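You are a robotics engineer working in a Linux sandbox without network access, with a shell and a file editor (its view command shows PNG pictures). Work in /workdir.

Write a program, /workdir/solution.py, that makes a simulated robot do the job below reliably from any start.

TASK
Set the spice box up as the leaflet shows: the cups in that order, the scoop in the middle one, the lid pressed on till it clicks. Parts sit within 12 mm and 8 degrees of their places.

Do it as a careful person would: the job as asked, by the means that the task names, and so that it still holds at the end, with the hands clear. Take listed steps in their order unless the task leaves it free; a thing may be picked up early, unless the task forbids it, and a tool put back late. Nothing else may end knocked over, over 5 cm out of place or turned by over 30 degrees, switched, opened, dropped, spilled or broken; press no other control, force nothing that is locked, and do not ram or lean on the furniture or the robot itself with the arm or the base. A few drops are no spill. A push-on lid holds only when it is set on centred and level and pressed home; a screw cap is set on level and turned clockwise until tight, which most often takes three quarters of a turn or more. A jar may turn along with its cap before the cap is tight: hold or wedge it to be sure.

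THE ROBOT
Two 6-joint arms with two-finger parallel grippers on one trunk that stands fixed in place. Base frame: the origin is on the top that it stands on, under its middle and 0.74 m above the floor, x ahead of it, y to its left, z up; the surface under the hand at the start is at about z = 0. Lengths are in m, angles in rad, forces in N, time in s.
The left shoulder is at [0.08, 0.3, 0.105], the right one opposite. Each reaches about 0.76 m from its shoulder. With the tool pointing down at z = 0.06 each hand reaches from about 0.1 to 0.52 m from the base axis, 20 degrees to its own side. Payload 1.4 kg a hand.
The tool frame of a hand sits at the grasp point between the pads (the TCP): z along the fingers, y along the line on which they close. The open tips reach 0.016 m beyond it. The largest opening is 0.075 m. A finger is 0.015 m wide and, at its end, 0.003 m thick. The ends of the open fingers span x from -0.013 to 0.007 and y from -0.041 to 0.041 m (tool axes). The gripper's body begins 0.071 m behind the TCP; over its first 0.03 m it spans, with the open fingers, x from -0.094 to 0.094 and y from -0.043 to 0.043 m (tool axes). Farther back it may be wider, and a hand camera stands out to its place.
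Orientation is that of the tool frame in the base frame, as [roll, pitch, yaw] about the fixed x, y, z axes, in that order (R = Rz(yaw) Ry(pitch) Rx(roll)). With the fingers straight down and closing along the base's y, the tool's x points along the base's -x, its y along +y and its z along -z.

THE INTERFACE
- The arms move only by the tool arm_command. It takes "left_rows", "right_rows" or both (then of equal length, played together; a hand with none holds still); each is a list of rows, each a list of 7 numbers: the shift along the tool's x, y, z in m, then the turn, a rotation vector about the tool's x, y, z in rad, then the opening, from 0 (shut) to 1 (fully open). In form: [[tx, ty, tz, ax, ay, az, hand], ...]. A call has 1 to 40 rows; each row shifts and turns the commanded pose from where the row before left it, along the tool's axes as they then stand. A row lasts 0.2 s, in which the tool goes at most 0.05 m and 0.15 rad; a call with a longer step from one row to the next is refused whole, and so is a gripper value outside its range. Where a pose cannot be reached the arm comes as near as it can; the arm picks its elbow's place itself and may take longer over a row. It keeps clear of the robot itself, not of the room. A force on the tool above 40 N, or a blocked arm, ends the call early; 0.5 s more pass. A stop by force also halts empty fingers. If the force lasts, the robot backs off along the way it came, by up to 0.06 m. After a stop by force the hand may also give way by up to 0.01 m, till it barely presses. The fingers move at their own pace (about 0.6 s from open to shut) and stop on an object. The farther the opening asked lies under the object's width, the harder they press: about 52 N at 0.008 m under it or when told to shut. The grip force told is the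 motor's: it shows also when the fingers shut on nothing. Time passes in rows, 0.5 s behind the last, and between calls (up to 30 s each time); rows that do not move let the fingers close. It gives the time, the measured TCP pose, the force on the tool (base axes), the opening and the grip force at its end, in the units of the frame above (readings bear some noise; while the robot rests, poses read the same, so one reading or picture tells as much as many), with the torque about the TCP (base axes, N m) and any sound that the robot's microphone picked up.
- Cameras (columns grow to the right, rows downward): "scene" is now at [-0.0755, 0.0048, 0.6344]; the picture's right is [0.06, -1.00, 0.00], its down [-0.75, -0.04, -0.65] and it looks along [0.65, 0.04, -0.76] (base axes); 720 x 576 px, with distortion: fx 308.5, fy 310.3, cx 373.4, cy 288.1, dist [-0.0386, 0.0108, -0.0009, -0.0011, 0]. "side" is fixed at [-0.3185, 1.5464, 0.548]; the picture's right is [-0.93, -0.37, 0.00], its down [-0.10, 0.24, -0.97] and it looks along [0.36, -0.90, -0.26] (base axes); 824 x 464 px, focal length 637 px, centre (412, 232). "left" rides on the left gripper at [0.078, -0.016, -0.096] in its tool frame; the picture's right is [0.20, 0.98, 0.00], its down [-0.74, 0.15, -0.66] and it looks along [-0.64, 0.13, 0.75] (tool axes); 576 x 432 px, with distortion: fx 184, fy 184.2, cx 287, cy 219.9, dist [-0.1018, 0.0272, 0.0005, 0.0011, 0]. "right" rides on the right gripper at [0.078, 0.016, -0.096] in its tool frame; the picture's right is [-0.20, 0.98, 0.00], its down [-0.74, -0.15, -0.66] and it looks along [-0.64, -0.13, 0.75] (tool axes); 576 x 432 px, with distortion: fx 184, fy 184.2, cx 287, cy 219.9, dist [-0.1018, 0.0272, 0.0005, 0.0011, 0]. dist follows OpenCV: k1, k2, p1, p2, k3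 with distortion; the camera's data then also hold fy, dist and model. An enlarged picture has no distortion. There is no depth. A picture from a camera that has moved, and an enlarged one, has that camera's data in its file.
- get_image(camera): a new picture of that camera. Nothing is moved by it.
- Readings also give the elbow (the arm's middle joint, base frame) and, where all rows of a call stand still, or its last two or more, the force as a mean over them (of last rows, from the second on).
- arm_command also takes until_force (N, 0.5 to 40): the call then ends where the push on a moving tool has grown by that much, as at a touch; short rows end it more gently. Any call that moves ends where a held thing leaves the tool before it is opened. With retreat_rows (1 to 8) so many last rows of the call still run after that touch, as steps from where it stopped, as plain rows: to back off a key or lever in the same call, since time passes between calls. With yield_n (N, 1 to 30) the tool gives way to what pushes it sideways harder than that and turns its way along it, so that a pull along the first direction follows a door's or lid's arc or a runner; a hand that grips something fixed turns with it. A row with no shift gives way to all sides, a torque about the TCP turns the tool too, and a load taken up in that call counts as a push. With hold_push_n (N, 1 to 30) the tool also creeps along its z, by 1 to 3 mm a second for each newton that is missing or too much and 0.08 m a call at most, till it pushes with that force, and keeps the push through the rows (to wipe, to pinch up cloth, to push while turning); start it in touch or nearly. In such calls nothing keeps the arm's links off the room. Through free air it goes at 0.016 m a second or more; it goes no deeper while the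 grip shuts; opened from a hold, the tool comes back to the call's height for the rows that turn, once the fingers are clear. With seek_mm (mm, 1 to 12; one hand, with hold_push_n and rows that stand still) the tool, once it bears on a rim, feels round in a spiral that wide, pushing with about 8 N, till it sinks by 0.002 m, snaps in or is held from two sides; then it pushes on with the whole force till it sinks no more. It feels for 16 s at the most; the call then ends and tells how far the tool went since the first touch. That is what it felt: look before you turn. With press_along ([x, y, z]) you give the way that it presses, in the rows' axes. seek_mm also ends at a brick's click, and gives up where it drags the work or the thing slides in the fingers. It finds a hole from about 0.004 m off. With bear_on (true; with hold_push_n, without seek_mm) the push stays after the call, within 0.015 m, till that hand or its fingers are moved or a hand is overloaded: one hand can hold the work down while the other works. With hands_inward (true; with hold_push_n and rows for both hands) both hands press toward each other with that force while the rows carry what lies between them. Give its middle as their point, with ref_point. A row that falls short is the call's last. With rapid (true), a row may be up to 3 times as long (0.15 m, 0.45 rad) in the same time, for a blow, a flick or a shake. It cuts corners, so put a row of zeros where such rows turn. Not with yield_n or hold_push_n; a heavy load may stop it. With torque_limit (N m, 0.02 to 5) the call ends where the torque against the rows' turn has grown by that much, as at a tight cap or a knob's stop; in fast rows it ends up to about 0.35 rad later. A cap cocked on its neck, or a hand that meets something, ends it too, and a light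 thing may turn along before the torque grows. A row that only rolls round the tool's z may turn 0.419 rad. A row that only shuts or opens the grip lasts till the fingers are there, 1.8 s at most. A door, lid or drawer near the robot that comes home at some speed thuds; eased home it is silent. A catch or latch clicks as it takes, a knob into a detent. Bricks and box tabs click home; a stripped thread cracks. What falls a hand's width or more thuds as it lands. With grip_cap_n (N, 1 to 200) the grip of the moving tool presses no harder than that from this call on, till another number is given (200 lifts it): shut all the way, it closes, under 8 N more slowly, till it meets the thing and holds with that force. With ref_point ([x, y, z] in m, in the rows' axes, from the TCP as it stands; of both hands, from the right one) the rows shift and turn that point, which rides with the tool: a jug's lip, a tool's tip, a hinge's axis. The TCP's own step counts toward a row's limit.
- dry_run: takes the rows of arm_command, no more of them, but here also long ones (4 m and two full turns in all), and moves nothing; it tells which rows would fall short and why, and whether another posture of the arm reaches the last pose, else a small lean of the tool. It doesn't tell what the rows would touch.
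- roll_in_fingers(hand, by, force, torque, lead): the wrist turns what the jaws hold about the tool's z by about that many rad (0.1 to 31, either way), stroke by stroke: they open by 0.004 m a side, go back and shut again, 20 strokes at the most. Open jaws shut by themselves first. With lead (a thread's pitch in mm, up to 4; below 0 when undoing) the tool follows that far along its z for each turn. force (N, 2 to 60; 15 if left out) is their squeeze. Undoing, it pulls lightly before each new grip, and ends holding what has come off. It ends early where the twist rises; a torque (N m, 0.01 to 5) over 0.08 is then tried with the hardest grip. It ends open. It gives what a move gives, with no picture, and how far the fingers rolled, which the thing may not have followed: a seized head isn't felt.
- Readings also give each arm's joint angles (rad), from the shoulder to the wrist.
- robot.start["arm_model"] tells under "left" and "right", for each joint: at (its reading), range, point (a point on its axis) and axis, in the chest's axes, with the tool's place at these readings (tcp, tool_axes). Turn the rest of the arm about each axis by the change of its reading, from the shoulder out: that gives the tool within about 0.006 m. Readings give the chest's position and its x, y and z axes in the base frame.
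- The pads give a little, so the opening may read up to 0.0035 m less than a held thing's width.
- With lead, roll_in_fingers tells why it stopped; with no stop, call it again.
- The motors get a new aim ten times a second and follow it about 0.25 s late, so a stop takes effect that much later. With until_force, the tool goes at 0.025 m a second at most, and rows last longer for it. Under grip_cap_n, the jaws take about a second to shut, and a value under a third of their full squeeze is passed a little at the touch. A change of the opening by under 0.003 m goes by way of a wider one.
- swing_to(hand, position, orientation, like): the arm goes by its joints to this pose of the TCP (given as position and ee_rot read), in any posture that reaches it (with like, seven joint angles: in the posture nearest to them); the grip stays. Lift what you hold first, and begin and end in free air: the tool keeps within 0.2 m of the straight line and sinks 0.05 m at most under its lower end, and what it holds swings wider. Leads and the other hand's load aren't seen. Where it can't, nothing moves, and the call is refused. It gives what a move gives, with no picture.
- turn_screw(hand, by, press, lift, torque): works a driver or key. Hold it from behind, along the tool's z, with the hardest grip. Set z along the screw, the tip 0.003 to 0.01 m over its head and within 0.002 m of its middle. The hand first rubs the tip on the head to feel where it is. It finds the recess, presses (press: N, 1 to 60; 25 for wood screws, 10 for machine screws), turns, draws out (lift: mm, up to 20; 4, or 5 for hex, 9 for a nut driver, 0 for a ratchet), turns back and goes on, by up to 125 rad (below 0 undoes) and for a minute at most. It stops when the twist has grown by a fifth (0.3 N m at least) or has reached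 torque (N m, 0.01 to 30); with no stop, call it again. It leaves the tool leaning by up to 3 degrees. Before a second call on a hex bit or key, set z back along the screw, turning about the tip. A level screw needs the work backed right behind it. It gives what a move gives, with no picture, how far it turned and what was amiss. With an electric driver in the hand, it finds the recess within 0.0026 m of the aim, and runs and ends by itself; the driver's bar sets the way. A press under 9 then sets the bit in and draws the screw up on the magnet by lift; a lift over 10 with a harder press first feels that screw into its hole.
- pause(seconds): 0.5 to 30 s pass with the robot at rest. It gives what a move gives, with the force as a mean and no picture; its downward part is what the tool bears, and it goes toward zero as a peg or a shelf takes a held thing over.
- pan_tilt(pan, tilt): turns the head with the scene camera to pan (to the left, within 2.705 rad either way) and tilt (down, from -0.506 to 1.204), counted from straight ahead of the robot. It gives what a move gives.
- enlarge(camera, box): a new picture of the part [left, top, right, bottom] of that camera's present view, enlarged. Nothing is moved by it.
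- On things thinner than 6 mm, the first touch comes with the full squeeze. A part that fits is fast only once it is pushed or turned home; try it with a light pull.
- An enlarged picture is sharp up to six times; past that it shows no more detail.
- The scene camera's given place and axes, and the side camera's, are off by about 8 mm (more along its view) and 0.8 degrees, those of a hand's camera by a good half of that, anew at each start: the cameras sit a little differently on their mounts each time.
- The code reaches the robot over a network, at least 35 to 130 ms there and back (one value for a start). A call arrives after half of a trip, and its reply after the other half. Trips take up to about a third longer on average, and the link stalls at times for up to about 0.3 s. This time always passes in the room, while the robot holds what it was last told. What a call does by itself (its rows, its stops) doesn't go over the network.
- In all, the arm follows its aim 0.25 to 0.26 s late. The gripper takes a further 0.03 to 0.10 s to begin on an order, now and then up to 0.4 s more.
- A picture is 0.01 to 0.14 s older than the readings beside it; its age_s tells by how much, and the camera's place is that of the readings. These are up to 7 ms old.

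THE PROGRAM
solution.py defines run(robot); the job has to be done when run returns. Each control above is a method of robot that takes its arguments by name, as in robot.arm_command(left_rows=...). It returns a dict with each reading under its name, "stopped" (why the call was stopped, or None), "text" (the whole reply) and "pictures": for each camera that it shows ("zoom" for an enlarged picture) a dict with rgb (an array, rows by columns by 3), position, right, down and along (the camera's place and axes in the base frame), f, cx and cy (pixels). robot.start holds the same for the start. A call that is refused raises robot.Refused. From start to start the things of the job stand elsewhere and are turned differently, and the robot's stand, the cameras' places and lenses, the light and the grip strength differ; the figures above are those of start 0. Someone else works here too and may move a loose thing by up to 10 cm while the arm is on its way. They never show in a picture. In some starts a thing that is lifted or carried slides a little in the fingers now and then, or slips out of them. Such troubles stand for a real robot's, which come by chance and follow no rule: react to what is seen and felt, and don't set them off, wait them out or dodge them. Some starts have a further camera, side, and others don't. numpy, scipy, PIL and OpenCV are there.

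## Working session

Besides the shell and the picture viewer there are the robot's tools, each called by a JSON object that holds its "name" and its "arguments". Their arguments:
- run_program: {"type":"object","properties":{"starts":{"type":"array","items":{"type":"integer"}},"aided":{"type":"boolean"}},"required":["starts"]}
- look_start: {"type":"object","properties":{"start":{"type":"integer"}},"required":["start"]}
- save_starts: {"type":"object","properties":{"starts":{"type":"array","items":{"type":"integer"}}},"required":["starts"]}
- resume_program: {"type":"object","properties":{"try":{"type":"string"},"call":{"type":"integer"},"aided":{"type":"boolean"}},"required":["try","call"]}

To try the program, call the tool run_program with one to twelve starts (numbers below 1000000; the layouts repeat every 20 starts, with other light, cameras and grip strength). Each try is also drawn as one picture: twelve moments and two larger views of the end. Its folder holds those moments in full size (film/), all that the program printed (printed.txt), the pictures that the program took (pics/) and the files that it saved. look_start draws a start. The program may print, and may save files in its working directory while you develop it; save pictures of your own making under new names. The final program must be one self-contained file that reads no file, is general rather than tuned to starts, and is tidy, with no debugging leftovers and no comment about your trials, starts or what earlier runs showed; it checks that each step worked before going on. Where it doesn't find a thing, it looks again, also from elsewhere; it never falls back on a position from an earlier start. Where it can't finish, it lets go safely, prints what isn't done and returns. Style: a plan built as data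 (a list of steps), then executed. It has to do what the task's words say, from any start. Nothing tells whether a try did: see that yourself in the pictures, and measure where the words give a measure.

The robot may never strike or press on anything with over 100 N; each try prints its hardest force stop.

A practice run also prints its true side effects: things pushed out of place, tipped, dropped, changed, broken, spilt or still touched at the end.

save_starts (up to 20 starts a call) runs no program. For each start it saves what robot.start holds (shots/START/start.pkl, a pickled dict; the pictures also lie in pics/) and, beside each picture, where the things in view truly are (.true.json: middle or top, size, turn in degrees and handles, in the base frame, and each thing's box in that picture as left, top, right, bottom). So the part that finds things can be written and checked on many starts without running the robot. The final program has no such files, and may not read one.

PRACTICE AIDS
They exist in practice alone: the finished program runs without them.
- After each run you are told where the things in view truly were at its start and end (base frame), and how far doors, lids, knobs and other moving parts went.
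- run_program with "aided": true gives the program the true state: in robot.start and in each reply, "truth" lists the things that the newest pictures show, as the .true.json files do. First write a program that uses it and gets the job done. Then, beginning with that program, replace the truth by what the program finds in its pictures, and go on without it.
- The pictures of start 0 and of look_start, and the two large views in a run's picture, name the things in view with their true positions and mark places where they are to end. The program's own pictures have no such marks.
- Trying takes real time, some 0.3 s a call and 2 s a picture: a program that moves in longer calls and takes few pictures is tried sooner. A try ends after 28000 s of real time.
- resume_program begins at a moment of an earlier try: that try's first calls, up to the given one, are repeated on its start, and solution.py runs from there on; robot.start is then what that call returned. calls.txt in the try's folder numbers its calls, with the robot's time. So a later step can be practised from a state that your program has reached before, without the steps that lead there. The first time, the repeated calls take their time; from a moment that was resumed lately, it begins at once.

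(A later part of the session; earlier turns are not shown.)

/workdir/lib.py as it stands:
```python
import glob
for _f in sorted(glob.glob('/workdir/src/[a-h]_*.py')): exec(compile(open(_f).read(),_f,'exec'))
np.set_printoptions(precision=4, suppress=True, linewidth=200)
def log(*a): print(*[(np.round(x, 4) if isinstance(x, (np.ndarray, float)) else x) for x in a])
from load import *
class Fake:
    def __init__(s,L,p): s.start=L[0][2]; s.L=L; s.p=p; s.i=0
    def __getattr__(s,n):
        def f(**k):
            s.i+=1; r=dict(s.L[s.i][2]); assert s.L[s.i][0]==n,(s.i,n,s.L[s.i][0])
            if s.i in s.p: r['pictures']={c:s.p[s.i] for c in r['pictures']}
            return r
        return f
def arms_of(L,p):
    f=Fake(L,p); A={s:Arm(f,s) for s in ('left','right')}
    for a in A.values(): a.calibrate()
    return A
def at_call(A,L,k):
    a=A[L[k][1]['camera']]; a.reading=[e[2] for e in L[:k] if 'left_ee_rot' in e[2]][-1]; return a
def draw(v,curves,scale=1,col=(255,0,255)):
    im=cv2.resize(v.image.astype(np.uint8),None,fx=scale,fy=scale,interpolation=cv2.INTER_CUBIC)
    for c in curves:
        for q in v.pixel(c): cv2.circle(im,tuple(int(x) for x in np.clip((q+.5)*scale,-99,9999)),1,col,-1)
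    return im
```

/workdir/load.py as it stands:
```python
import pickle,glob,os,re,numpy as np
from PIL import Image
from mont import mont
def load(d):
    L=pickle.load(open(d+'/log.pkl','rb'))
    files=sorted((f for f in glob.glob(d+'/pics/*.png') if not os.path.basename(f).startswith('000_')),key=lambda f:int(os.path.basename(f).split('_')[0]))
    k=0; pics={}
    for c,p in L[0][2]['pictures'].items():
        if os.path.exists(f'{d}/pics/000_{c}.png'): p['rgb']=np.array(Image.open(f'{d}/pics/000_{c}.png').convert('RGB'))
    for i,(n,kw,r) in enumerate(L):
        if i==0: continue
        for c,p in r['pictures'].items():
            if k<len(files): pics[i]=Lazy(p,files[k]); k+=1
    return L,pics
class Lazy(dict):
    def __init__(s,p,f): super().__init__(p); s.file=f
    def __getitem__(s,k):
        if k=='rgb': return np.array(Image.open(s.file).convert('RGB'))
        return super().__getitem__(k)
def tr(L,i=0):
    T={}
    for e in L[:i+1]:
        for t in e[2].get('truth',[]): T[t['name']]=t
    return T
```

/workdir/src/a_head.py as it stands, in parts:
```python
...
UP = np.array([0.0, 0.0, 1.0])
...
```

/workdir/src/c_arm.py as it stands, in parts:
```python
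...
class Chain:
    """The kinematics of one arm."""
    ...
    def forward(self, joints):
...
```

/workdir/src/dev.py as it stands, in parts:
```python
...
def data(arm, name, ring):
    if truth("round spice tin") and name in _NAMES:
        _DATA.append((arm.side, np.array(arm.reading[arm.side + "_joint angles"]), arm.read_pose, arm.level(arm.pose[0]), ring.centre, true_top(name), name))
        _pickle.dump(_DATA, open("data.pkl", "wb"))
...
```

```bash
cd /workdir && cat > t7.py <<'E'
from lib import *
import sys
from scipy.optimize import least_squares
for d in sys.argv[1:]:
    D=pickle.load(open(d+'/data.pkl','rb')); L,p=load(d)
    for side in ('left','right'):
        E=[e for e in D if e[0]==side]
        if len(E)<8: continue
        ch=Chain(L[0][2]['arm_model'][side],np.array(L[0][2]['chest position']))
        def res(x,show=False):
            out=[]
            for _,q,(P,R),lev,c,t,name in E:
                q=q[Chain.JOINTS]; p0,R0,J=ch.forward(q)
                g=J[2]  # vertical lever of each joint
                dq=x[:6]+np.r_[0,x[9]*g[1],x[10]*g[2],0,0,0]
                p1,R1,_=ch.forward(q+dq); C=R1@R0.T
                local=lev.T@(c-P)
                out.append(np.r_[(P+p1-p0+x[6:9]+C@local-t)*1000,np.degrees((C@lev.T@UP)[:2])*2])
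            return np.array(out)
        s=least_squares(lambda x:np.r_[res(x).ravel(),x[:6]*10,x[9:]*10],np.zeros(11),loss='soft_l1')
        r=res(s.x); r0=res(np.zeros(11))
        p1=ch.forward(ch.home+s.x[:6])[0]-ch.forward(ch.home)[0]
        print(d[-9:],side,len(E),'dq',np.degrees(s.x[:6]).round(1),'t',(s.x[6:9]*1000).round(1),'home shift',(p1*1000).round(1),'sag',s.x[9:].round(3))
        print('    med|res|',np.median(abs(r),0).round(1),'max',abs(r).max(0).round(1),' raw max',abs(r0).max(0).round(1))
E
python3 t7.py runs/011_start{0,6,7}; grep -vE "track" runs/011_start6/log.txt | cut -c1-170 | tail -16;  grep -E "TROUBLE|STOP|PUT|END" runs/011_start7/log.txt runs/011_start0/log.txt -h| cut -c1-220
```

```text
11_start0 left 21 dq [ 0.1 -1.8 -0.4  3.   0.7 -0.3] t [ 8.9 -3.4 -7.9] home shift [-11.8   2.   13.7] sag [-0.078  0.005]
    med|res| [0.9 0.5 1.7 0.7 0.8] max [4.  2.1 4.8 3.7 2.8]  raw max [ 8.8 10.2 14.9  5.8  7.3]
11_start6 left 10 dq [ 0.4 -3.6 -4.6 10.   1.2 -0.5] t [ 25.5  -1.9 -24.6] home shift [-26.2   1.6  44.1] sag [-0.151 -0.06 ]
    med|res| [0.6 0.5 1.7 1.4 0.6] max [9.8 1.7 8.3 4.9 3. ]  raw max [22.7 29.4 39.7 19.6 12.3]
11_start7 left 18 dq [ 0.1 -0.7 -0.1 -1.9  0.1  1.4] t [-9.1  0.8 -3.3] home shift [ 7.9 -1.3  3.3] sag [-0.019  0.012]
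    med|res| [0.6 0.6 1.3 1.1 0.7] max [1.6 1.8 2.8 2.7 2.7]  raw max [ 7.2 10.3  5.2  7.   5.2]
[149 200s]   seat mustard foot [-28.6  -43.76   1.74] true [-29. -43.   3.] miss [-3.52 -5.37] lean [ 0.27 -0.41] [-2.1, 3.8, -2.6]
[153 204s]   seat mustard foot [-30.39 -47.95   4.81] true [-31. -47.   5.] miss [-2.06 -0.96] lean [0.06 0.03] [3.4, -4.1, 1.3]
[157 206s]   seat mustard foot [-30.51 -50.51   7.98] true [-31. -50.  10.] miss [-1.87  1.55] lean [-0.4   0.83] [-3.0, 3.4, -2.4]
[161 209s]   seat mustard foot [-34.94 -47.37   0.6 ] true [-35. -47.   2.] miss [ 2.5  -1.55] lean [ 0.67 -0.5 ] [3.5, -4.4, 1.0]
[165 211s]   seat mustard foot [-31.36 -50.72   8.19] true [-32. -50.  10.] miss [-1.01  1.75] lean [-0.53  0.38] [-3.8, 4.3, -1.9]
[169 214s]   seat mustard foot [-31.73 -50.6    6.91] true [-32. -50.   8.] miss [-0.65  1.64] lean [-0.33  0.43] [-3.2, 3.8, -1.8]
[173 216s]   seat mustard foot [-33.44 -48.22   4.62] true [-33. -48.   6.] miss [ 1.11 -0.78] lean [ 0.04 -0.03] [1.9, -3.7, 0.6]
[175 218s]   seat mustard foot [-32.29 -48.84 -13.4 ] true [-32. -49. -12.] miss [ 0.09 -0.24] lean [ 0.19 -0.1 ] [4.1, -3.8, 0.8]
[177 220s]   seat mustard foot [-31.97 -48.85 -34.34] true [-32. -50. -33.] miss [-0.   -0.38] lean [-0.33  0.81] [-1.5, 1.0, 11.1]
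[178 222s] STOPPED stopped in row 2 (left hand): the force on the tool changed by as much as was asked; the commanded pose now lies on the row's line, as far along as the
[180 222s]   seat mustard foot [-31.31 -48.74 -34.  ] true [-31. -49. -33.] miss [-0.07 -0.87] lean [-0.39  1.01] [-3.6, 5.0, 2.1]
[181 224s] STOPPED stopped in row 2 (left hand): the force on the tool changed by as much as was asked; the commanded pose now lies on the row's line, as far along as the
[183 224s]   seat mustard foot [-31.45 -48.15 -33.89] true [-31. -49. -33.] miss [ 0.83 -1.93] lean [-0.06  1.01] [1.0, -1.9, 6.9]
[184 226s] STOPPED stopped in row 2 (left hand): the force on the tool changed by as much as was asked; the commanded pose now lies on the row's line, as far along as the
[186 226s]   seat mustard foot [-31.52 -48.9  -33.53] true [-31. -49. -32.] miss [ 0.24 -0.77] lean [0.31 0.37] [-3.1, 6.5, 0.9]
[186 226s] TROUBLE the mustard does not go down into the tin
[9 5s] PUT turmeric right cost 0.0 tilt 20 slide 0 yaw 70 -> 50
[53 51s] PUT chilli left cost 0.1 tilt 20 slide 0 yaw 0 -> -10
[80 93s] PUT coconut left cost 0.9 tilt 25 slide 0 yaw -70 -> -80
[110 128s] PUT mustard left cost 0.8 tilt 14 slide 0 yaw 20 -> 40
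[354 160s] PUT pink salt left cost 6.1 tilt 8 slide 4 yaw 60 -> -30
[385 219s] PUT cardamom left cost 0.5 tilt 25 slide 0 yaw 0 -> -60
[411 254s] PUT cumin left cost 1.4 tilt 14 slide 4 yaw 20 -> 60
[438 292s] END turm [ 1.  0. -4.] chil [59.  0. -4.] coco [ 30. -53.  -4.] must [-26. -53.  -4.] pink [-59.  -5.  -4.] card [-36.  49.  -4.] cumi [26. 53. -4.]
[8 6s] PUT turmeric left cost 0.7 tilt 25 slide 0 yaw -10 -> -50
[43 46s] PUT chilli left cost 0.1 tilt 20 slide 0 yaw -20 -> -10
[71 76s] PUT coconut left cost 0.4 tilt 25 slide 0 yaw -10 -> -70
[101 112s] PUT mustard left cost 0.3 tilt 20 slide 0 yaw -30 -> -110
[131 147s] TROUBLE the mustard does not stand in its place
[134 159s] PUT mustard right cost 0.1 tilt 14 slide 0 yaw 60 -> 60
[166 193s] PUT pink salt left cost 0.3 tilt 14 slide 0 yaw 20 -> -10
[200 238s] PUT cardamom left cost 0.5 tilt 8 slide 0 yaw 10 -> -70
[227 270s] PUT cumin left cost 1.0 tilt 14 slide 0 yaw 0 -> -130
[259 310s] END turm [ 3. -2. -4.] chil [61.  5. -4.] coco [ 40. -46.  -4.] must [-16. -59.  -4.] pink [-56. -17.  -4.] card [-43.  41.  -4.] cumi [20. 54. -4.]
```

```bash
cd /workdir && ls && wc -l src/* && cat src/a_head.py src/b_view.py
```

```text
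b_view_old.py
build.sh
kin.py
lib.py
lib0.py
load.py
log.txt
mont.py
pics
plan_plot.py
runs
shots
solution.py
src
start0
t1.py
t2.py
t3.py
t4.py
t5.py
t6.py
t7.py
vis.py
  107 src/a_head.py
  200 src/b_view.py
  259 src/c_arm.py
   91 src/d_plan.py
   43 src/dev.py
  205 src/f_work.py
   20 src/x_collect.py
   20 src/x_probe.py
  945 total
"""Sets up the spice box as its leaflet shows: seven cups, the scoop, the lid.

The head camera finds the things.  Every grip and every placing is then steered
with the hand's camera, which measures the rims of cups and tin against the
fingertips, so that the errors of the arm's own readings drop out.
"""
import itertools
import re
from collections import namedtuple

import cv2
import numpy as np
from scipy.optimize import linear_sum_assignment
from scipy.spatial.transform import Rotation

UP = np.array([0.0, 0.0, 1.0])
FINGERS_DOWN = np.diag([-1.0, 1.0, -1.0])

# The ring of cups as the leaflet shows it from above: clockwise from the far side.
MIDDLE = "turmeric"
RING = ["chilli", "coconut", "mustard", "pink salt", "cardamom", "cumin"]
CUPS = [MIDDLE] + RING

# The things (m).  A rim's radius is that of the middle of its top face.
RIM_WIDTH = 0.0015
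CUP_RIM, CUP_RADIUS, CUP_HEIGHT = 0.02725, 0.0278, 0.042
TIN_RIM, TIN_INSIDE, TIN_HEIGHT, TIN_FLOOR = 0.0904, 0.0895, 0.05, 0.0015
RING_RADIUS, RING_STEP = 0.0587, np.radians(59)

# The hand (m).
FULL_GAP = 0.075
FINGERTIP = np.array([0.0, 0.0, 0.016])
HAND = np.array([0.0, 0.0, 0.24])
CARRY_HEIGHT = 0.12
OPEN_GROUND = 0.44
CUP_HOLD, CUP_OPEN, CUP_SQUEEZE = 0.012, 0.072, 25
TOUCH = 14


class Trouble(Exception):
    """A step did not work out."""


# ---------------------------------------------------------------- geometry

def turn(vector):
    return cv2.Rodrigues(np.asarray(vector, float))[0]


def turn_vector(matrix):
    return Rotation.from_matrix(matrix).as_rotvec()


def unit(vector):
    vector = np.asarray(vector, float)
    return vector / np.maximum(np.linalg.norm(vector, axis=-1, keepdims=True), 1e-12)


def length(vector):
    return float(np.linalg.norm(vector))


def wrap(angle):
    return (angle + np.pi) % (2 * np.pi) - np.pi


def heading(angle):
    return np.array([np.cos(angle), np.sin(angle), 0.0])


def bearing(vector):
    return float(np.arctan2(vector[1], vector[0]))


def at_height(point, z):
    return np.array([point[0], point[1], z])


def proper(matrix):
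    u, _, vt = np.linalg.svd(matrix)
    return u @ vt


def align(a, b):
    """The least turn that takes direction a to direction b."""
    a, b = unit(a), unit(b)
    axis = np.cross(a, b)
    return turn(unit(axis) * np.arctan2(length(axis), a @ b))


def attitude(yaw, tilt, lean=0.0):
    """Tool axes: facing along yaw, the fingers tilted ahead about the line on which they close."""
    return turn([0, 0, yaw]) @ turn([0, -tilt, 0]) @ turn([lean, 0, 0]) @ FINGERS_DOWN


def attitude_angles(axes):
    yaw, pitch, lean = Rotation.from_matrix(axes @ FINGERS_DOWN).as_euler("ZYX")
    return yaw, -pitch, lean


def circle(centre, normal, radius, count=96):
    """Points of a circle and its tangents there."""
    a = unit(np.cross([0, 1, 0], normal))
    b = np.cross(unit(normal), a)
    t = np.arange(count)[:, None] * 2 * np.pi / count
    return centre + radius * (np.cos(t) * a + np.sin(t) * b), np.cos(t) * b - np.sin(t) * a


# ---------------------------------------------------------------- pictures

class View:
    """A picture with its camera's model; place and axes may be given in any frame."""

    def __init__(self, picture, place=None, axes=None):
        self.image = np.asarray(picture["rgb"], np.float32)
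        self.size = np.array(self.image.shape[1::-1])
        self.focal = np.array([picture["f"], picture.get("fy", picture["f"])], float)
        self.middle = np.array([picture["cx"], picture["cy"]], float) - 0.5
        self.bend = np.array(picture.get("dist", np.zeros(5)), float)
        self.place = np.array(picture["position"], float) if place is None else place
        given = np.column_stack([picture["right"], picture["down"], picture["along"]])
        self.axes = proper(given) if axes is None else axes

    def _distortion(self, q):
        k1, k2, p1, p2, _ = self.bend
        x, y = q[..., 0], q[..., 1]
        r = np.minimum(x * x + y * y, 9.0)
        shift = np.stack([2 * p1 * x * y + p2 * (r + 2 * x * x), p1 * (r + 2 * y * y) + 2 * p2 * x * y], -1)
        return (1 + k1 * r + k2 * r * r)[..., None], shift

    def pixel(self, points):
        local = (points - self.place) @ self.axes
        q = local[..., :2] / np.maximum(local[..., 2:], 1e-3)
        gain, shift = self._distortion(q)
        return (q * gain + shift) * self.focal + self.middle

    def ray(self, pixels):
        q = seen = (np.asarray(pixels, float) - self.middle) / self.focal
        for _ in range(15):
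            gain, shift = self._distortion(q)
            q = (seen - shift) / gain
        return unit(np.concatenate([q, np.ones_like(q[..., :1])], -1)) @ self.axes.T

    def on_level(self, pixels, z):
        rays = self.ray(pixels)
        return self.place + rays * (z - self.place[2]) / rays[..., 2:]

    def shows(self, pixels, margin=2):
        return np.all((pixels >= margin) & (pixels <= self.size - 1 - margin), -1)

    def scale(self, point):
        """Pixels to the metre at a point."""
        across = unit(np.cross(point - self.place, self.axes[:, 1]))
        return 1e3 * length(self.pixel(point + 1e-3 * across) - self.pixel(point))

    def outline(self, points, tangents):
        """Pixels of a curve and the picture's normals to it."""
        pixels = self.pixel(points)
        t = unit(self.pixel(points + 1e-4 * tangents) - pixels)
        return pixels, np.stack([-t[..., 1], t[..., 0]], -1)


def sample(image, pixels):
    pixels = np.asarray(pixels, np.float32)
    if pixels.ndim == 2:
        return sample(image, pixels[None])[0]
    if len(pixels) > 20000:
        return np.concatenate([sample(image, part) for part in np.array_split(pixels, 2)])
    return cv2.remap(image, pixels[..., 0], pixels[..., 1], cv2.INTER_LINEAR, borderMode=cv2.BORDER_REPLICATE)


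def blur(image, sigma):
    return cv2.GaussianBlur(image, (0, 0), max(sigma, 0.5))


class Steps:
    """Responds to edges at which a one-channel image rises along the normal."""

    def __init__(self, image, width):
        self.width = width
        self.image = blur(image, 0.3 * width)

    def __call__(self, pixels, normals):
        side = 0.5 * self.width * normals
        return sample(self.image, pixels + side) - sample(self.image, pixels - side)


class Edges:
    """Responds to any change of colour along the normal."""

    def __init__(self, image, width):
        self.width = width
        image = blur(image, 0.25 * np.median(width))
        self.slopes = [cv2.Sobel(image, cv2.CV_32F, *order, scale=0.25) for order in ((1, 0), (0, 1))]

    def __call__(self, pixels, normals):
        normals = np.float32(normals)
        slope = sample(self.slopes[0], pixels) * normals[:, :1] + sample(self.slopes[1], pixels) * normals[:, 1:]
        return np.sqrt(np.einsum("...i,...i", slope, slope))


class Rims:
    """Responds to a mirroring rim: a thin bright line from afar, the innermost band of any shade from close by."""

    def __init__(self, image, width):
        self.wide = width > 2.6
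        self.width = np.maximum(width, 1.8)
        self.edges = Edges(image, 0.5 * self.width)
        self.whiteness = blur(image.min(axis=2), 0.5)

    def __call__(self, pixels, normals):
        side = 0.5 * self.width[:, None] * normals
        outer, middle, inner, within = (self.edges(pixels + k * side, normals) for k in (1, 0, -1, -3))
        left, line, right = (sample(self.whiteness, pixels + k * side) for k in (2.4, 0, -2.4))
        return np.where(self.wide, 1.5 * (np.sqrt(outer * inner) - middle) - within, line - np.maximum(left, right))


def best_shift(detector, pixels, normals, reach):
    """The shift within reach (pixels) that lays a curve best on the detector's marks, and its score."""
    pace = max(1.0, 0.6 * np.median(detector.width), reach / 30)
    shifts = np.stack(np.meshgrid(ticks(reach, pace), ticks(reach, pace)), -1).reshape(-1, 1, 2)
    scores = np.sqrt(np.clip(detector(shifts + pixels, normals), 0, 20)).mean(1)
    return shifts[np.argmax(scores), 0], scores.max()


def nearest_marks(detector, pixels, normals, reach):
    """For each point of a curve: how far along the normal the best mark lies, and its strength."""
    steps = ticks(reach + 0.125, 0.125)[:, None]
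    response = detector(pixels + (steps * detector.width)[..., None] * normals, normals)
    best = np.argmax((response * (1 - 0.5 * (steps / reach) ** 2))[1:-1], 0) + 1
    a, b, c = (response[best + k, np.arange(len(best))] for k in (-1, 0, 1))
    return (steps[best, 0] + np.clip((a - c) / (2 * np.minimum(a - 2 * b + c, -1e-6)), -0.5, 0.5) / 8) * detector.width, b


def fit_curve(view, detector, model, guess, spread, prior=None, reaches=(3, 2, 1, 1), faint=4.0):
    """Fits model(x) -> (points, tangents) to a picture.  Gives x and which points were seen."""
    x, spread = np.array(guess, float), np.array(spread, float)
    prior = x.copy() if prior is None else np.array(prior, float)
    for reach in reaches:
        pixels, normals = view.outline(*model(x))
        offsets, strength = nearest_marks(detector, pixels, normals, reach)
        marks = pixels + offsets[:, None] * normals
        trust = np.clip((strength / faint - 1) / 4, 0, 1) * view.shows(marks)
        slopes = np.stack([((view.pixel(model(x + 1e-3 * d)[0]) - pixels) * normals).sum(1) * 1e3
                           for d in np.diag(spread)], 1)
        for stage in range(7):
            miss = ((marks - view.pixel(model(x)[0])) * normals).sum(1)
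            cut = max(reach * (0.9 - 0.1 * stage), 0.4) * detector.width
            weights = trust * np.maximum(1 - (miss / cut) ** 2, 0) ** 2 * 4 / cut ** 2
            normal = slopes.T @ (slopes * weights[:, None]) + np.eye(len(x))
            x = x + spread * np.linalg.solve(normal, slopes.T @ (weights * miss) - (x - prior) / spread)
    return x, (trust > 0.1) & (np.abs(miss) < np.maximum(0.25 * detector.width, 1.0))


# A rim as measured: seen is the share of it that showed, spin the turn of the cups that were fitted with it.
Ring = namedtuple("Ring", "centre normal seen spin", defaults=(UP, 0.0, np.eye(3)))


def ticks(reach, pace):
    count = int(reach / pace + 0.5)
    return np.arange(-count, count + 1) * reach / max(count, 1)


def peaks(points, scores, apart, count):
    """The indices of the best points that lie apart from each other."""
    chosen, scores = [], np.array(scores, float)
    while len(chosen) < count and np.isfinite(scores.max()):
        chosen.append(int(np.argmax(scores)))
        scores[np.linalg.norm(points - points[chosen[-1]], axis=1) < apart] = -np.inf
    return chosen


def find_ring(view, guess, radius, search, depth, slant, cups=(), trust=0.02):
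    """Looks for a rim within search (m) across, depth (m) along its axis and slant (rad) of the guess.

    The rims of cups, given by their offsets, are fitted along with it.  With a
    small trust (m) the rim stays near the guessed depth unless the picture says otherwise.
    """
    rims = [(np.zeros(3), radius, 96)] + [(offset, CUP_RIM, 48) for offset in cups]
    points, tangents = (np.vstack(part) for part in zip(*(circle(c, UP, r, n) for c, r, n in rims)))
    frame = align(UP, guess.normal)

    def model(x, every=1):
        axes = frame @ turn(x[3:])
        return guess.centre + frame @ x[:3] + points[::every] @ axes.T, tangents[::every] @ axes.T

    curve, along = model(np.zeros(6))
    pixels, normals = view.outline(curve, along)
    beside = view.pixel(curve + RIM_WIDTH * np.cross(along, guess.normal))
    widths = np.clip(np.abs(((beside - pixels) * normals).sum(1)), 0, 16)
    pace = 0.0025 if search > 0.015 else 0.0015
    rough = Edges(view.image, np.clip(1.2 * np.median(widths) * pace / RIM_WIDTH, 3, 16))
    sight = frame.T @ (guess.centre - view.place)
    steps = ticks(depth, 0.6 * pace * abs(sight[2]) / radius)
    shifts = np.array([[x, y, 0] + far * sight / sight[2] for far in steps
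                       for x in ticks(search, pace) for y in ticks(search, pace)])
    seeds, scores = [], []
    for a, b in itertools.product(ticks(slant, 1.5 * pace / radius), repeat=2):
        trial = view.pixel(model(np.array([0, 0, 0, a, b, 0]), 2)[0] + (shifts @ frame.T)[:, None])
        scores.append((np.sqrt(np.minimum(rough(trial, normals[::2]), 20)) * view.shows(trial)).mean(1))
        seeds.append(np.hstack([shifts, np.tile([a, b, 0], (len(shifts), 1))]))
    seeds, detector, fits = np.vstack(seeds), Rims(view.image, widths), []
    for index in peaks(seeds * [1, 1, 1, radius, radius, 0], np.hstack(scores), 2 * pace, 6 if search > 0.015 else 3):
        spread = [0.02, 0.02, trust, slant, slant, 0.05 if len(cups) else 1e-6]
        fits.append(fit_curve(view, detector, model, seeds[index], spread, np.zeros(6), (4, 3, 2, 1, 1)))
    x, seen = max(fits, key=lambda fit: fit[1].sum())
    return Ring(guess.centre + frame @ x[:3], frame @ turn(x[3:]) @ UP, seen.sum() / 96, turn(x[5] * UP))
```

```bash
cd /workdir && cat src/c_arm.py src/d_plan.py
```

```text
# ---------------------------------------------------------------- the arms

class Chain:
    """The kinematics of one arm."""
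    JOINTS = [0, 1, 3, 4, 5, 6]

    def __init__(self, model, chest):
        self.home = np.array(model["at"])[self.JOINTS]
        self.limits = np.array(model["range"])[self.JOINTS] + [0.025, -0.025]
        self.limits[2, 0] = 0.45
        self.points = np.array(model["point"])[self.JOINTS] + chest
        self.spins = unit(np.array(model["axis"])[self.JOINTS])
        self.tool = np.array(model["tcp"]) + chest, proper(np.array(model["tool_axes"]).T)
        self.foot = at_height(self.points[0], 0.0)

    def forward(self, joints):
        axes, shift = np.eye(3), np.zeros(3)
        spins, points = np.empty((6, 3)), np.empty((6, 3))
        for i in range(6):
            spins[i], points[i] = axes @ self.spins[i], axes @ self.points[i] + shift
            step = turn(spins[i] * (joints[i] - self.home[i]))
            axes, shift = step @ axes, step @ (shift - points[i]) + points[i]
        place = axes @ self.tool[0] + shift
        return place, axes @ self.tool[1], np.vstack([np.cross(spins, place - points).T, spins.T])

    def nearest(self, place, axes):
        """The nearest pose that the arm reaches; the attitude gives way before the place."""
        azimuth = bearing(place - self.foot)
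        joints = self.home.copy()
        joints[0] = azimuth * self.spins[0, 2]
        joints[5] = wrap(attitude_angles(axes)[0] - azimuth) * self.spins[5, 2]
        joints = np.clip(joints, *self.limits.T)
        weights = np.array([1, 1, 1, 0.02, 0.02, 0.02])
        for _ in range(40):
            here, held, slopes = self.forward(joints)
            miss = np.r_[place - here, cv2.Rodrigues(axes @ held.T)[0].ravel()] * weights
            slopes = slopes * weights[:, None]
            for _ in range(3):
                step = np.linalg.solve(slopes.T @ slopes + 2e-6 * np.eye(6), slopes.T @ miss)
                stuck = np.abs(np.clip(joints + step, *self.limits.T) - joints) < 1e-9
                if not slopes[:, stuck].any():
                    break
                slopes[:, stuck] = 0
            if np.abs(step).max() < 2e-4:
                break
            joints = np.clip(joints + step * min(1, 0.4 / np.abs(step).max()), *self.limits.T)
        return here, held

    def shortfall(self, place, axes):
        """By how much (rad) the attitude must give way; a place out of reach counts as much more."""
        here, held = self.nearest(place, axes)
        return length(turn_vector(held @ axes.T)) + 30 * length(here - place)


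def finger_edges(gap):
    """The outer edges and tips of both fingers as the hand's camera sees them, in tool axes."""
    lines = [([7, 1.9, 10.8], [7, 5.9, -12.9], 12), ([7, 5.9, -13.9], [7, 16.0, -38.7], 10),
             ([7, 0.2, 12.3], [7, 1.0, 12.3], 4)]
    points, tangents = [], []
    for side, (a, b, count) in itertools.product((-1, 1), lines):
        points.append((np.linspace(a, b, count) * 1e-3 + [0, gap / 2, 0]) * [1, side, 1])
        tangents.append(np.tile(unit(np.subtract(b, a)) * [side, 1, side], (count, 1)))
    return np.vstack(points), np.vstack(tangents)


class Arm:
    """One arm with its gripper and its camera.

    Places are those of its readings.  Attitudes are true ones: skew holds the
    error of the readings, as the camera last saw it against a level rim.
    """

    def __init__(self, robot, side):
        self.robot, self.side, self.reading = robot, side, robot.start
        self.chain = Chain(robot.start["arm_model"][side], np.array(robot.start["chest position"]))
        self.foot = self.chain.foot
        self.skew, self.rise, self.levelled = np.eye(3), 0.0, False
        self.aim = place, axes = self.read_pose
        self.opening = 1.0
        self.lens = robot.start["pictures"][side]
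        seen = View(self.lens)
        self.eye = axes.T @ (seen.place - place), axes.T @ seen.axes

    @property
    def read_pose(self):
        angles = self.reading[self.side + "_ee_rot"]
        return np.array(self.reading[self.side + "_position"]), Rotation.from_euler("xyz", angles).as_matrix()

    @property
    def pose(self):
        place, axes = self.read_pose
        return place, self.level(place) @ axes

    @property
    def gap(self):
        return self.reading[self.side + "_grip_width"]

    def swing(self, place):
        return turn(bearing(place - self.foot) * UP)

    def level(self, place):
        return self.swing(place) @ self.skew @ self.swing(place).T

    def offset(self, place, axes):
        """How far the readings lie from the room's frame at a pose: the skew acts on the hand's length."""
        error = turn_vector(self.skew)
        return np.cross(axes @ HAND, self.swing(place) @ error) - np.cross(FINGERS_DOWN @ HAND, error) + self.rise * UP

    def relevel(self, ring):
        """Takes a rim that was just measured as level, and gives it as it lies then."""
        change, place = align(ring.normal, UP), self.pose[0]
        self.skew = self.swing(place).T @ change @ self.swing(place) @ self.skew
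        self.levelled = True
        return ring._replace(centre=place + change @ (ring.centre - place), normal=UP)

    def on_tool(self, point):
        return self.pose[1].T @ (point - self.pose[0])

    def off_tool(self, point):
        return self.pose[0] + point @ self.pose[1].T

    def rows(self, poses):
        rows, start = [], self.aim
        for place, axes in poses:
            rows.append([*(start[1].T @ (place - start[0])), *turn_vector(start[1].T @ axes), self.opening])
            start = place, axes
        return [[float(value) for value in row] for row in rows]

    def command(self, rows, **options):
        self.reading = self.robot.arm_command(**{self.side + "_rows": rows}, **options)
        stopped = self.reading["stopped"]
        if stopped:
            self.aim = self.read_pose
        return stopped

    def follow(self, poses, pace, **options):
        """Moves the aim through the poses, by pace (m) a row at most.  Gives the reason if it was stopped."""
        steps, last = [], self.aim
        for place, axes in (self.chain.nearest(*pose) for pose in poses):
            swing = turn_vector(axes @ last[1].T)
            count = int(max(length(place - last[0]) / pace, length(swing) / 0.14)) + 1
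            steps += [(last[0] + (place - last[0]) * k / count, turn(swing * k / count) @ last[1])
                      for k in range(1, count + 1)]
            last = place, axes
        for first in range(0, len(steps), 40):
            batch = steps[first:first + 40]
            stopped = self.command(self.rows(batch), **options)
            if stopped:
                return stopped
            self.aim = batch[-1]
            if length(self.aim[0] - self.pose[0]) > 0.03:
                self.aim = self.read_pose
                return "the arm fell short"
        return None

    def shift(self, vector, pace=0.015, **options):
        return self.follow([(self.aim[0] + vector, self.aim[1])], pace, **options)

    def settle(self, point, goal, axes, within=0.001, tries=3, **options):
        """Corrects the aim until the readings show a point of the tool at its goal, and the attitude."""
        for _ in range(tries):
            miss, swing = goal - self.off_tool(point), turn_vector(axes @ self.pose[1].T)
            place, before = self.aim
            after = self.chain.nearest(place + miss, turn(0.85 * self.level(place).T @ swing) @ before)[1]
            if length(miss) < within and length(turn_vector(after @ before.T)) < 0.012:
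                break
            step = np.where(np.abs(miss) < 0.004, 0.75, 0.97) * miss
            stopped = self.follow([(place + step + (before - after) @ point, after)], 0.012, **options)
            if stopped:
                return stopped
        return None

    def arc(self, start, end):
        """Poses from start to end that swing round the arm's foot, but no farther ahead than the two."""
        def polar(place, axes):
            out = place - self.foot
            yaw, tilt, lean = attitude_angles(axes)
            return np.array([bearing(out), length(out[:2]), out[2], wrap(yaw - bearing(out)), tilt, lean])
        a, b = polar(*start), polar(*end)
        change = b - a
        way = length([change[0] * max(a[1], b[1]), change[1], change[2]])
        count = int(max(way / 0.03, length([change[0] + change[3], change[4], change[5]]) / 0.125)) + 1
        ahead = max(start[0][0], end[0][0], OPEN_GROUND) - self.foot[0]
        poses = []
        for azimuth, radius, z, roll, tilt, lean in np.linspace(a, b, count + 1)[1:]:
            radius = min(radius, ahead / max(np.cos(azimuth), 1e-3))
            poses.append((self.foot + heading(azimuth) * radius + z * UP, attitude(azimuth + roll, tilt, lean)))
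        return poses

    def route(self, place, axes):
        """The way to a pose: out of the far side and away from the foot first, into them last."""
        def gate(place, axes):
            out = at_height(place - self.foot, 0.0)
            share = min(1.0, (OPEN_GROUND - self.foot[0]) / max(out[0], 1e-3))
            return place + out * (max(share, 0.2 / length(out)) - 1), axes
        end = place, self.level(place).T @ axes
        stops = [self.aim, end]
        if abs(bearing(place - self.foot) - bearing(self.aim[0] - self.foot)) > 0.15:
            stops[1:1] = gate(*self.aim), gate(*end)
        return [pose for a, b in zip(stops, stops[1:]) for pose in self.arc(a, b)]

    def travel(self, place, axes, pace=0.04):
        return self.follow(self.route(place, axes), pace)

    def is_clear(self, place, axes):
        """Whether the arm can go down to a pose without meeting the robot."""
        poses = self.route(at_height(place, CARRY_HEIGHT), axes)[::-3][::-1] + [(place, self.level(place).T @ axes)]
        rows = self.rows([self.chain.nearest(*pose) for pose in poses])
        report = self.robot.dry_run(**{self.side + "_rows": rows}).get(self.side + " hand would fall short", "")
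        return str(len(rows)) not in re.findall(r"\d+", report.split("(")[0])

    def set_gap(self, gap, **options):
        self.opening = float(np.clip(gap / FULL_GAP, 0, 1))
        return self.command([[0, 0, 0, 0, 0, 0, self.opening]], **options)

    def placed(self, picture):
        place, axes = self.pose
        return View(picture, place + axes @ self.eye[0], axes @ self.eye[1])

    def enlarge(self, box):
        return self.robot.enlarge(camera=self.side, box=box)["pictures"]["zoom"]

    def look(self, centre, radius):
        """A picture from the hand that shows a level disc."""
        return self.enlarge(box_around(self.placed(self.lens), circle(centre, UP, radius)[0], 4))

    def calibrate(self):
        """Finds where the camera sits against the fingers, from their outline open and shut."""
        views, edges = [], []
        box = box_around(self.placed(self.lens), self.off_tool(finger_edges(FULL_GAP)[0]), 14)
        for gap in (0.0, FULL_GAP):
            self.set_gap(gap)
            views.append(View(self.enlarge(box), *self.eye))
            edges.append(finger_edges(self.gap))
        view = views[1]
        detector = Steps(np.linalg.norm(view.image - views[0].image, axis=2), 3.0)
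        points, tangents = (np.vstack(part) for part in zip(*edges))
        trials = []
        for far in np.arange(-0.015, 0.0151, 0.003):
            along = far * unit(-view.place)
            shift, score = best_shift(detector, *view.outline(points + along, tangents), 45)
            moved = view.place + view.ray(view.pixel(along) + shift) * length(along - view.place)
            trials.append((score, np.r_[moved, 0, 0, 0]))
        x, seen = fit_curve(view, detector, lambda x: (points @ turn(x[3:]).T + x[:3], tangents),
                            max(trials, key=lambda t: t[0])[1], [0.01] * 3 + [0.005] * 3)
        log("calibrate", self.side, x * 1000, seen.mean())
        if seen.mean() > 0.6:
            self.eye = turn(-x[3:]) @ (self.eye[0] - x[:3]), turn(-x[3:]) @ self.eye[1]
        return seen.mean() > 0.6


def box_around(view, points, margin):
    """A box in the picture, of the picture's own shape, that holds the points."""
    pixels = view.pixel(points)
    low, high = pixels.min(0) - margin, pixels.max(0) + margin
    size = view.size * np.clip(max((high - low) / view.size), 0.12, 1.0)
    corner = np.clip((low + high - size) / 2, 0, view.size - size)
    return [int(value) for value in (*corner, *(corner + size))]

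# ---------------------------------------------------------------- choosing grips

# An upright cylinder that the hand must keep off; with a bore it is a wall.
Obstacle = namedtuple("Obstacle", "top radius bore", defaults=(0.0,))
# Where the fingertips go to take or leave a thing, how wide they open there, and what stands near.
Site = namedtuple("Site", "point gap obstacles arms")
# How a hand stands at a site; slide is where along the fingertips the thing is held.
Stance = namedtuple("Stance", "cost arm tilt slide yaw")

TILTS = np.radians([-15, -8, 0, 8, 14, 20, 25, 30, 35, 40])
YAWS = np.radians(np.arange(-180, 180, 10))
HAND_BODY = np.array([[x, y, z] for x, z in ((0.094, -0.078), (0.06, -0.09), (0.007, -0.071), (-0.094, -0.071))
                      for y in np.linspace(-0.042, 0.042, 5)])


def finger_points(gap):
    points = [[x, gap / 2 + max(0.003, 0.0014 + 0.16 * up, 0.4 * up - 0.006), FINGERTIP[2] - up]
              for up in (0, 0.003, 0.006, 0.009, 0.012, 0.016, 0.02, 0.026, 0.035, 0.05)
              for x in np.linspace(-0.007 - up, 0.007, 7)]
    return np.vstack([points, np.multiply(points, [1, -1, 1])])


def clearance(points, obstacles):
    """The least distance of any of the points from the obstacles."""
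    least = 1.0
    for top, radius, bore in obstacles:
        out = np.linalg.norm(points[:, :2] - top[:2], axis=1)
        least = min(least, np.maximum(np.maximum(out - radius, bore - out), points[:, 2] - top[2]).min())
    return least


def hand_pose(point, stance):
    axes = attitude(stance.yaw, stance.tilt)
    return point - axes @ (FINGERTIP + [stance.slide, 0, 0]), axes


def crowding(site, fingers, stance):
    """What it costs that fingers and hand come near other things, or near the arm's own foot."""
    place, axes = hand_pose(site.point, stance)
    body = place + HAND_BODY @ axes.T
    room = min(clearance(body, site.obstacles), body[:, 2].min() - 0.012)
    own = np.linalg.norm(np.vstack([body, place])[:, :2] - stance.arm.foot[:2], axis=1).min()
    return ((max(0.004 - clearance(place + fingers @ axes.T, site.obstacles), 0) / 0.002) ** 2
            + (max(0.022 - room, 0) / 0.006) ** 2 + (max(0.09 - own, 0) / 0.03) ** 2)


def strain(site, stance):
    """What it costs that the arm comes near the end of its reach."""
    arm = stance.arm
    place, axes = hand_pose(site.point, stance)
    out = heading(bearing(place - arm.foot))
    axes = turn(0.05 * np.cross(UP, out)) @ arm.level(place).T @ axes
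    return sum((arm.chain.shortfall(place + arm.offset(place, axes) + 0.008 * out + rise * UP, axes) / allowed) ** 2
               for rise, allowed in ((0.0, 0.02), (0.065, 0.04)))


def best_stance(site, arm, tilt, slide, yaws, limit):
    """The least costly way for an arm to stand at a site with this tilt, if one costs less than limit."""
    out = site.point - arm.foot
    if arm not in site.arms or length(out[:2]) > 0.63:
        return None
    fingers, stances, best = finger_points(site.gap), [], None
    for yaw in yaws:
        roll = abs(wrap(yaw - bearing(out)))
        stance = Stance(0.3 * roll ** 2 + (max(roll - 1.8, 0) / 0.08) ** 2, arm, tilt, slide, yaw)
        if stance.cost < limit:
            stances.append(stance._replace(cost=stance.cost + crowding(site, fingers, stance)))
    for stance in sorted(stances, key=lambda s: s.cost):
        if stance.cost >= limit:
            break
        cost = stance.cost + strain(site, stance)
        if cost < limit:
            place, axes = hand_pose(site.point, stance)
            near = min(length(out[:2]), length(site.point[:2])) < 0.19
            if not near or arm.is_clear(place + arm.offset(place, axes) - 0.004 * heading(bearing(out)), axes):
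                best, limit = stance._replace(cost=cost), cost
    return best


def best_carry(source, target, limit, slides=(0.0,)):
    """The stances at both ends of a carry, and their cost: one arm, and one tilt so that the thing stays upright."""
    best = None
    for tilt, arm, slide in itertools.product(sorted(TILTS, key=lambda t: abs(t - 0.33)), target.arms, slides):
        cost = ((tilt - 0.3) / 0.35) ** 2 + (max(tilt - 0.45, 0) / 0.11) ** 2 + (slide / 0.006) ** 2
        end = cost < limit and best_stance(target, arm, tilt, slide, YAWS, limit - cost)
        start = end and best_stance(source, arm, tilt, slide, YAWS, limit - cost - end.cost)
        if start:
            limit = cost + start.cost + end.cost
            best = limit, start, end
    return best
```

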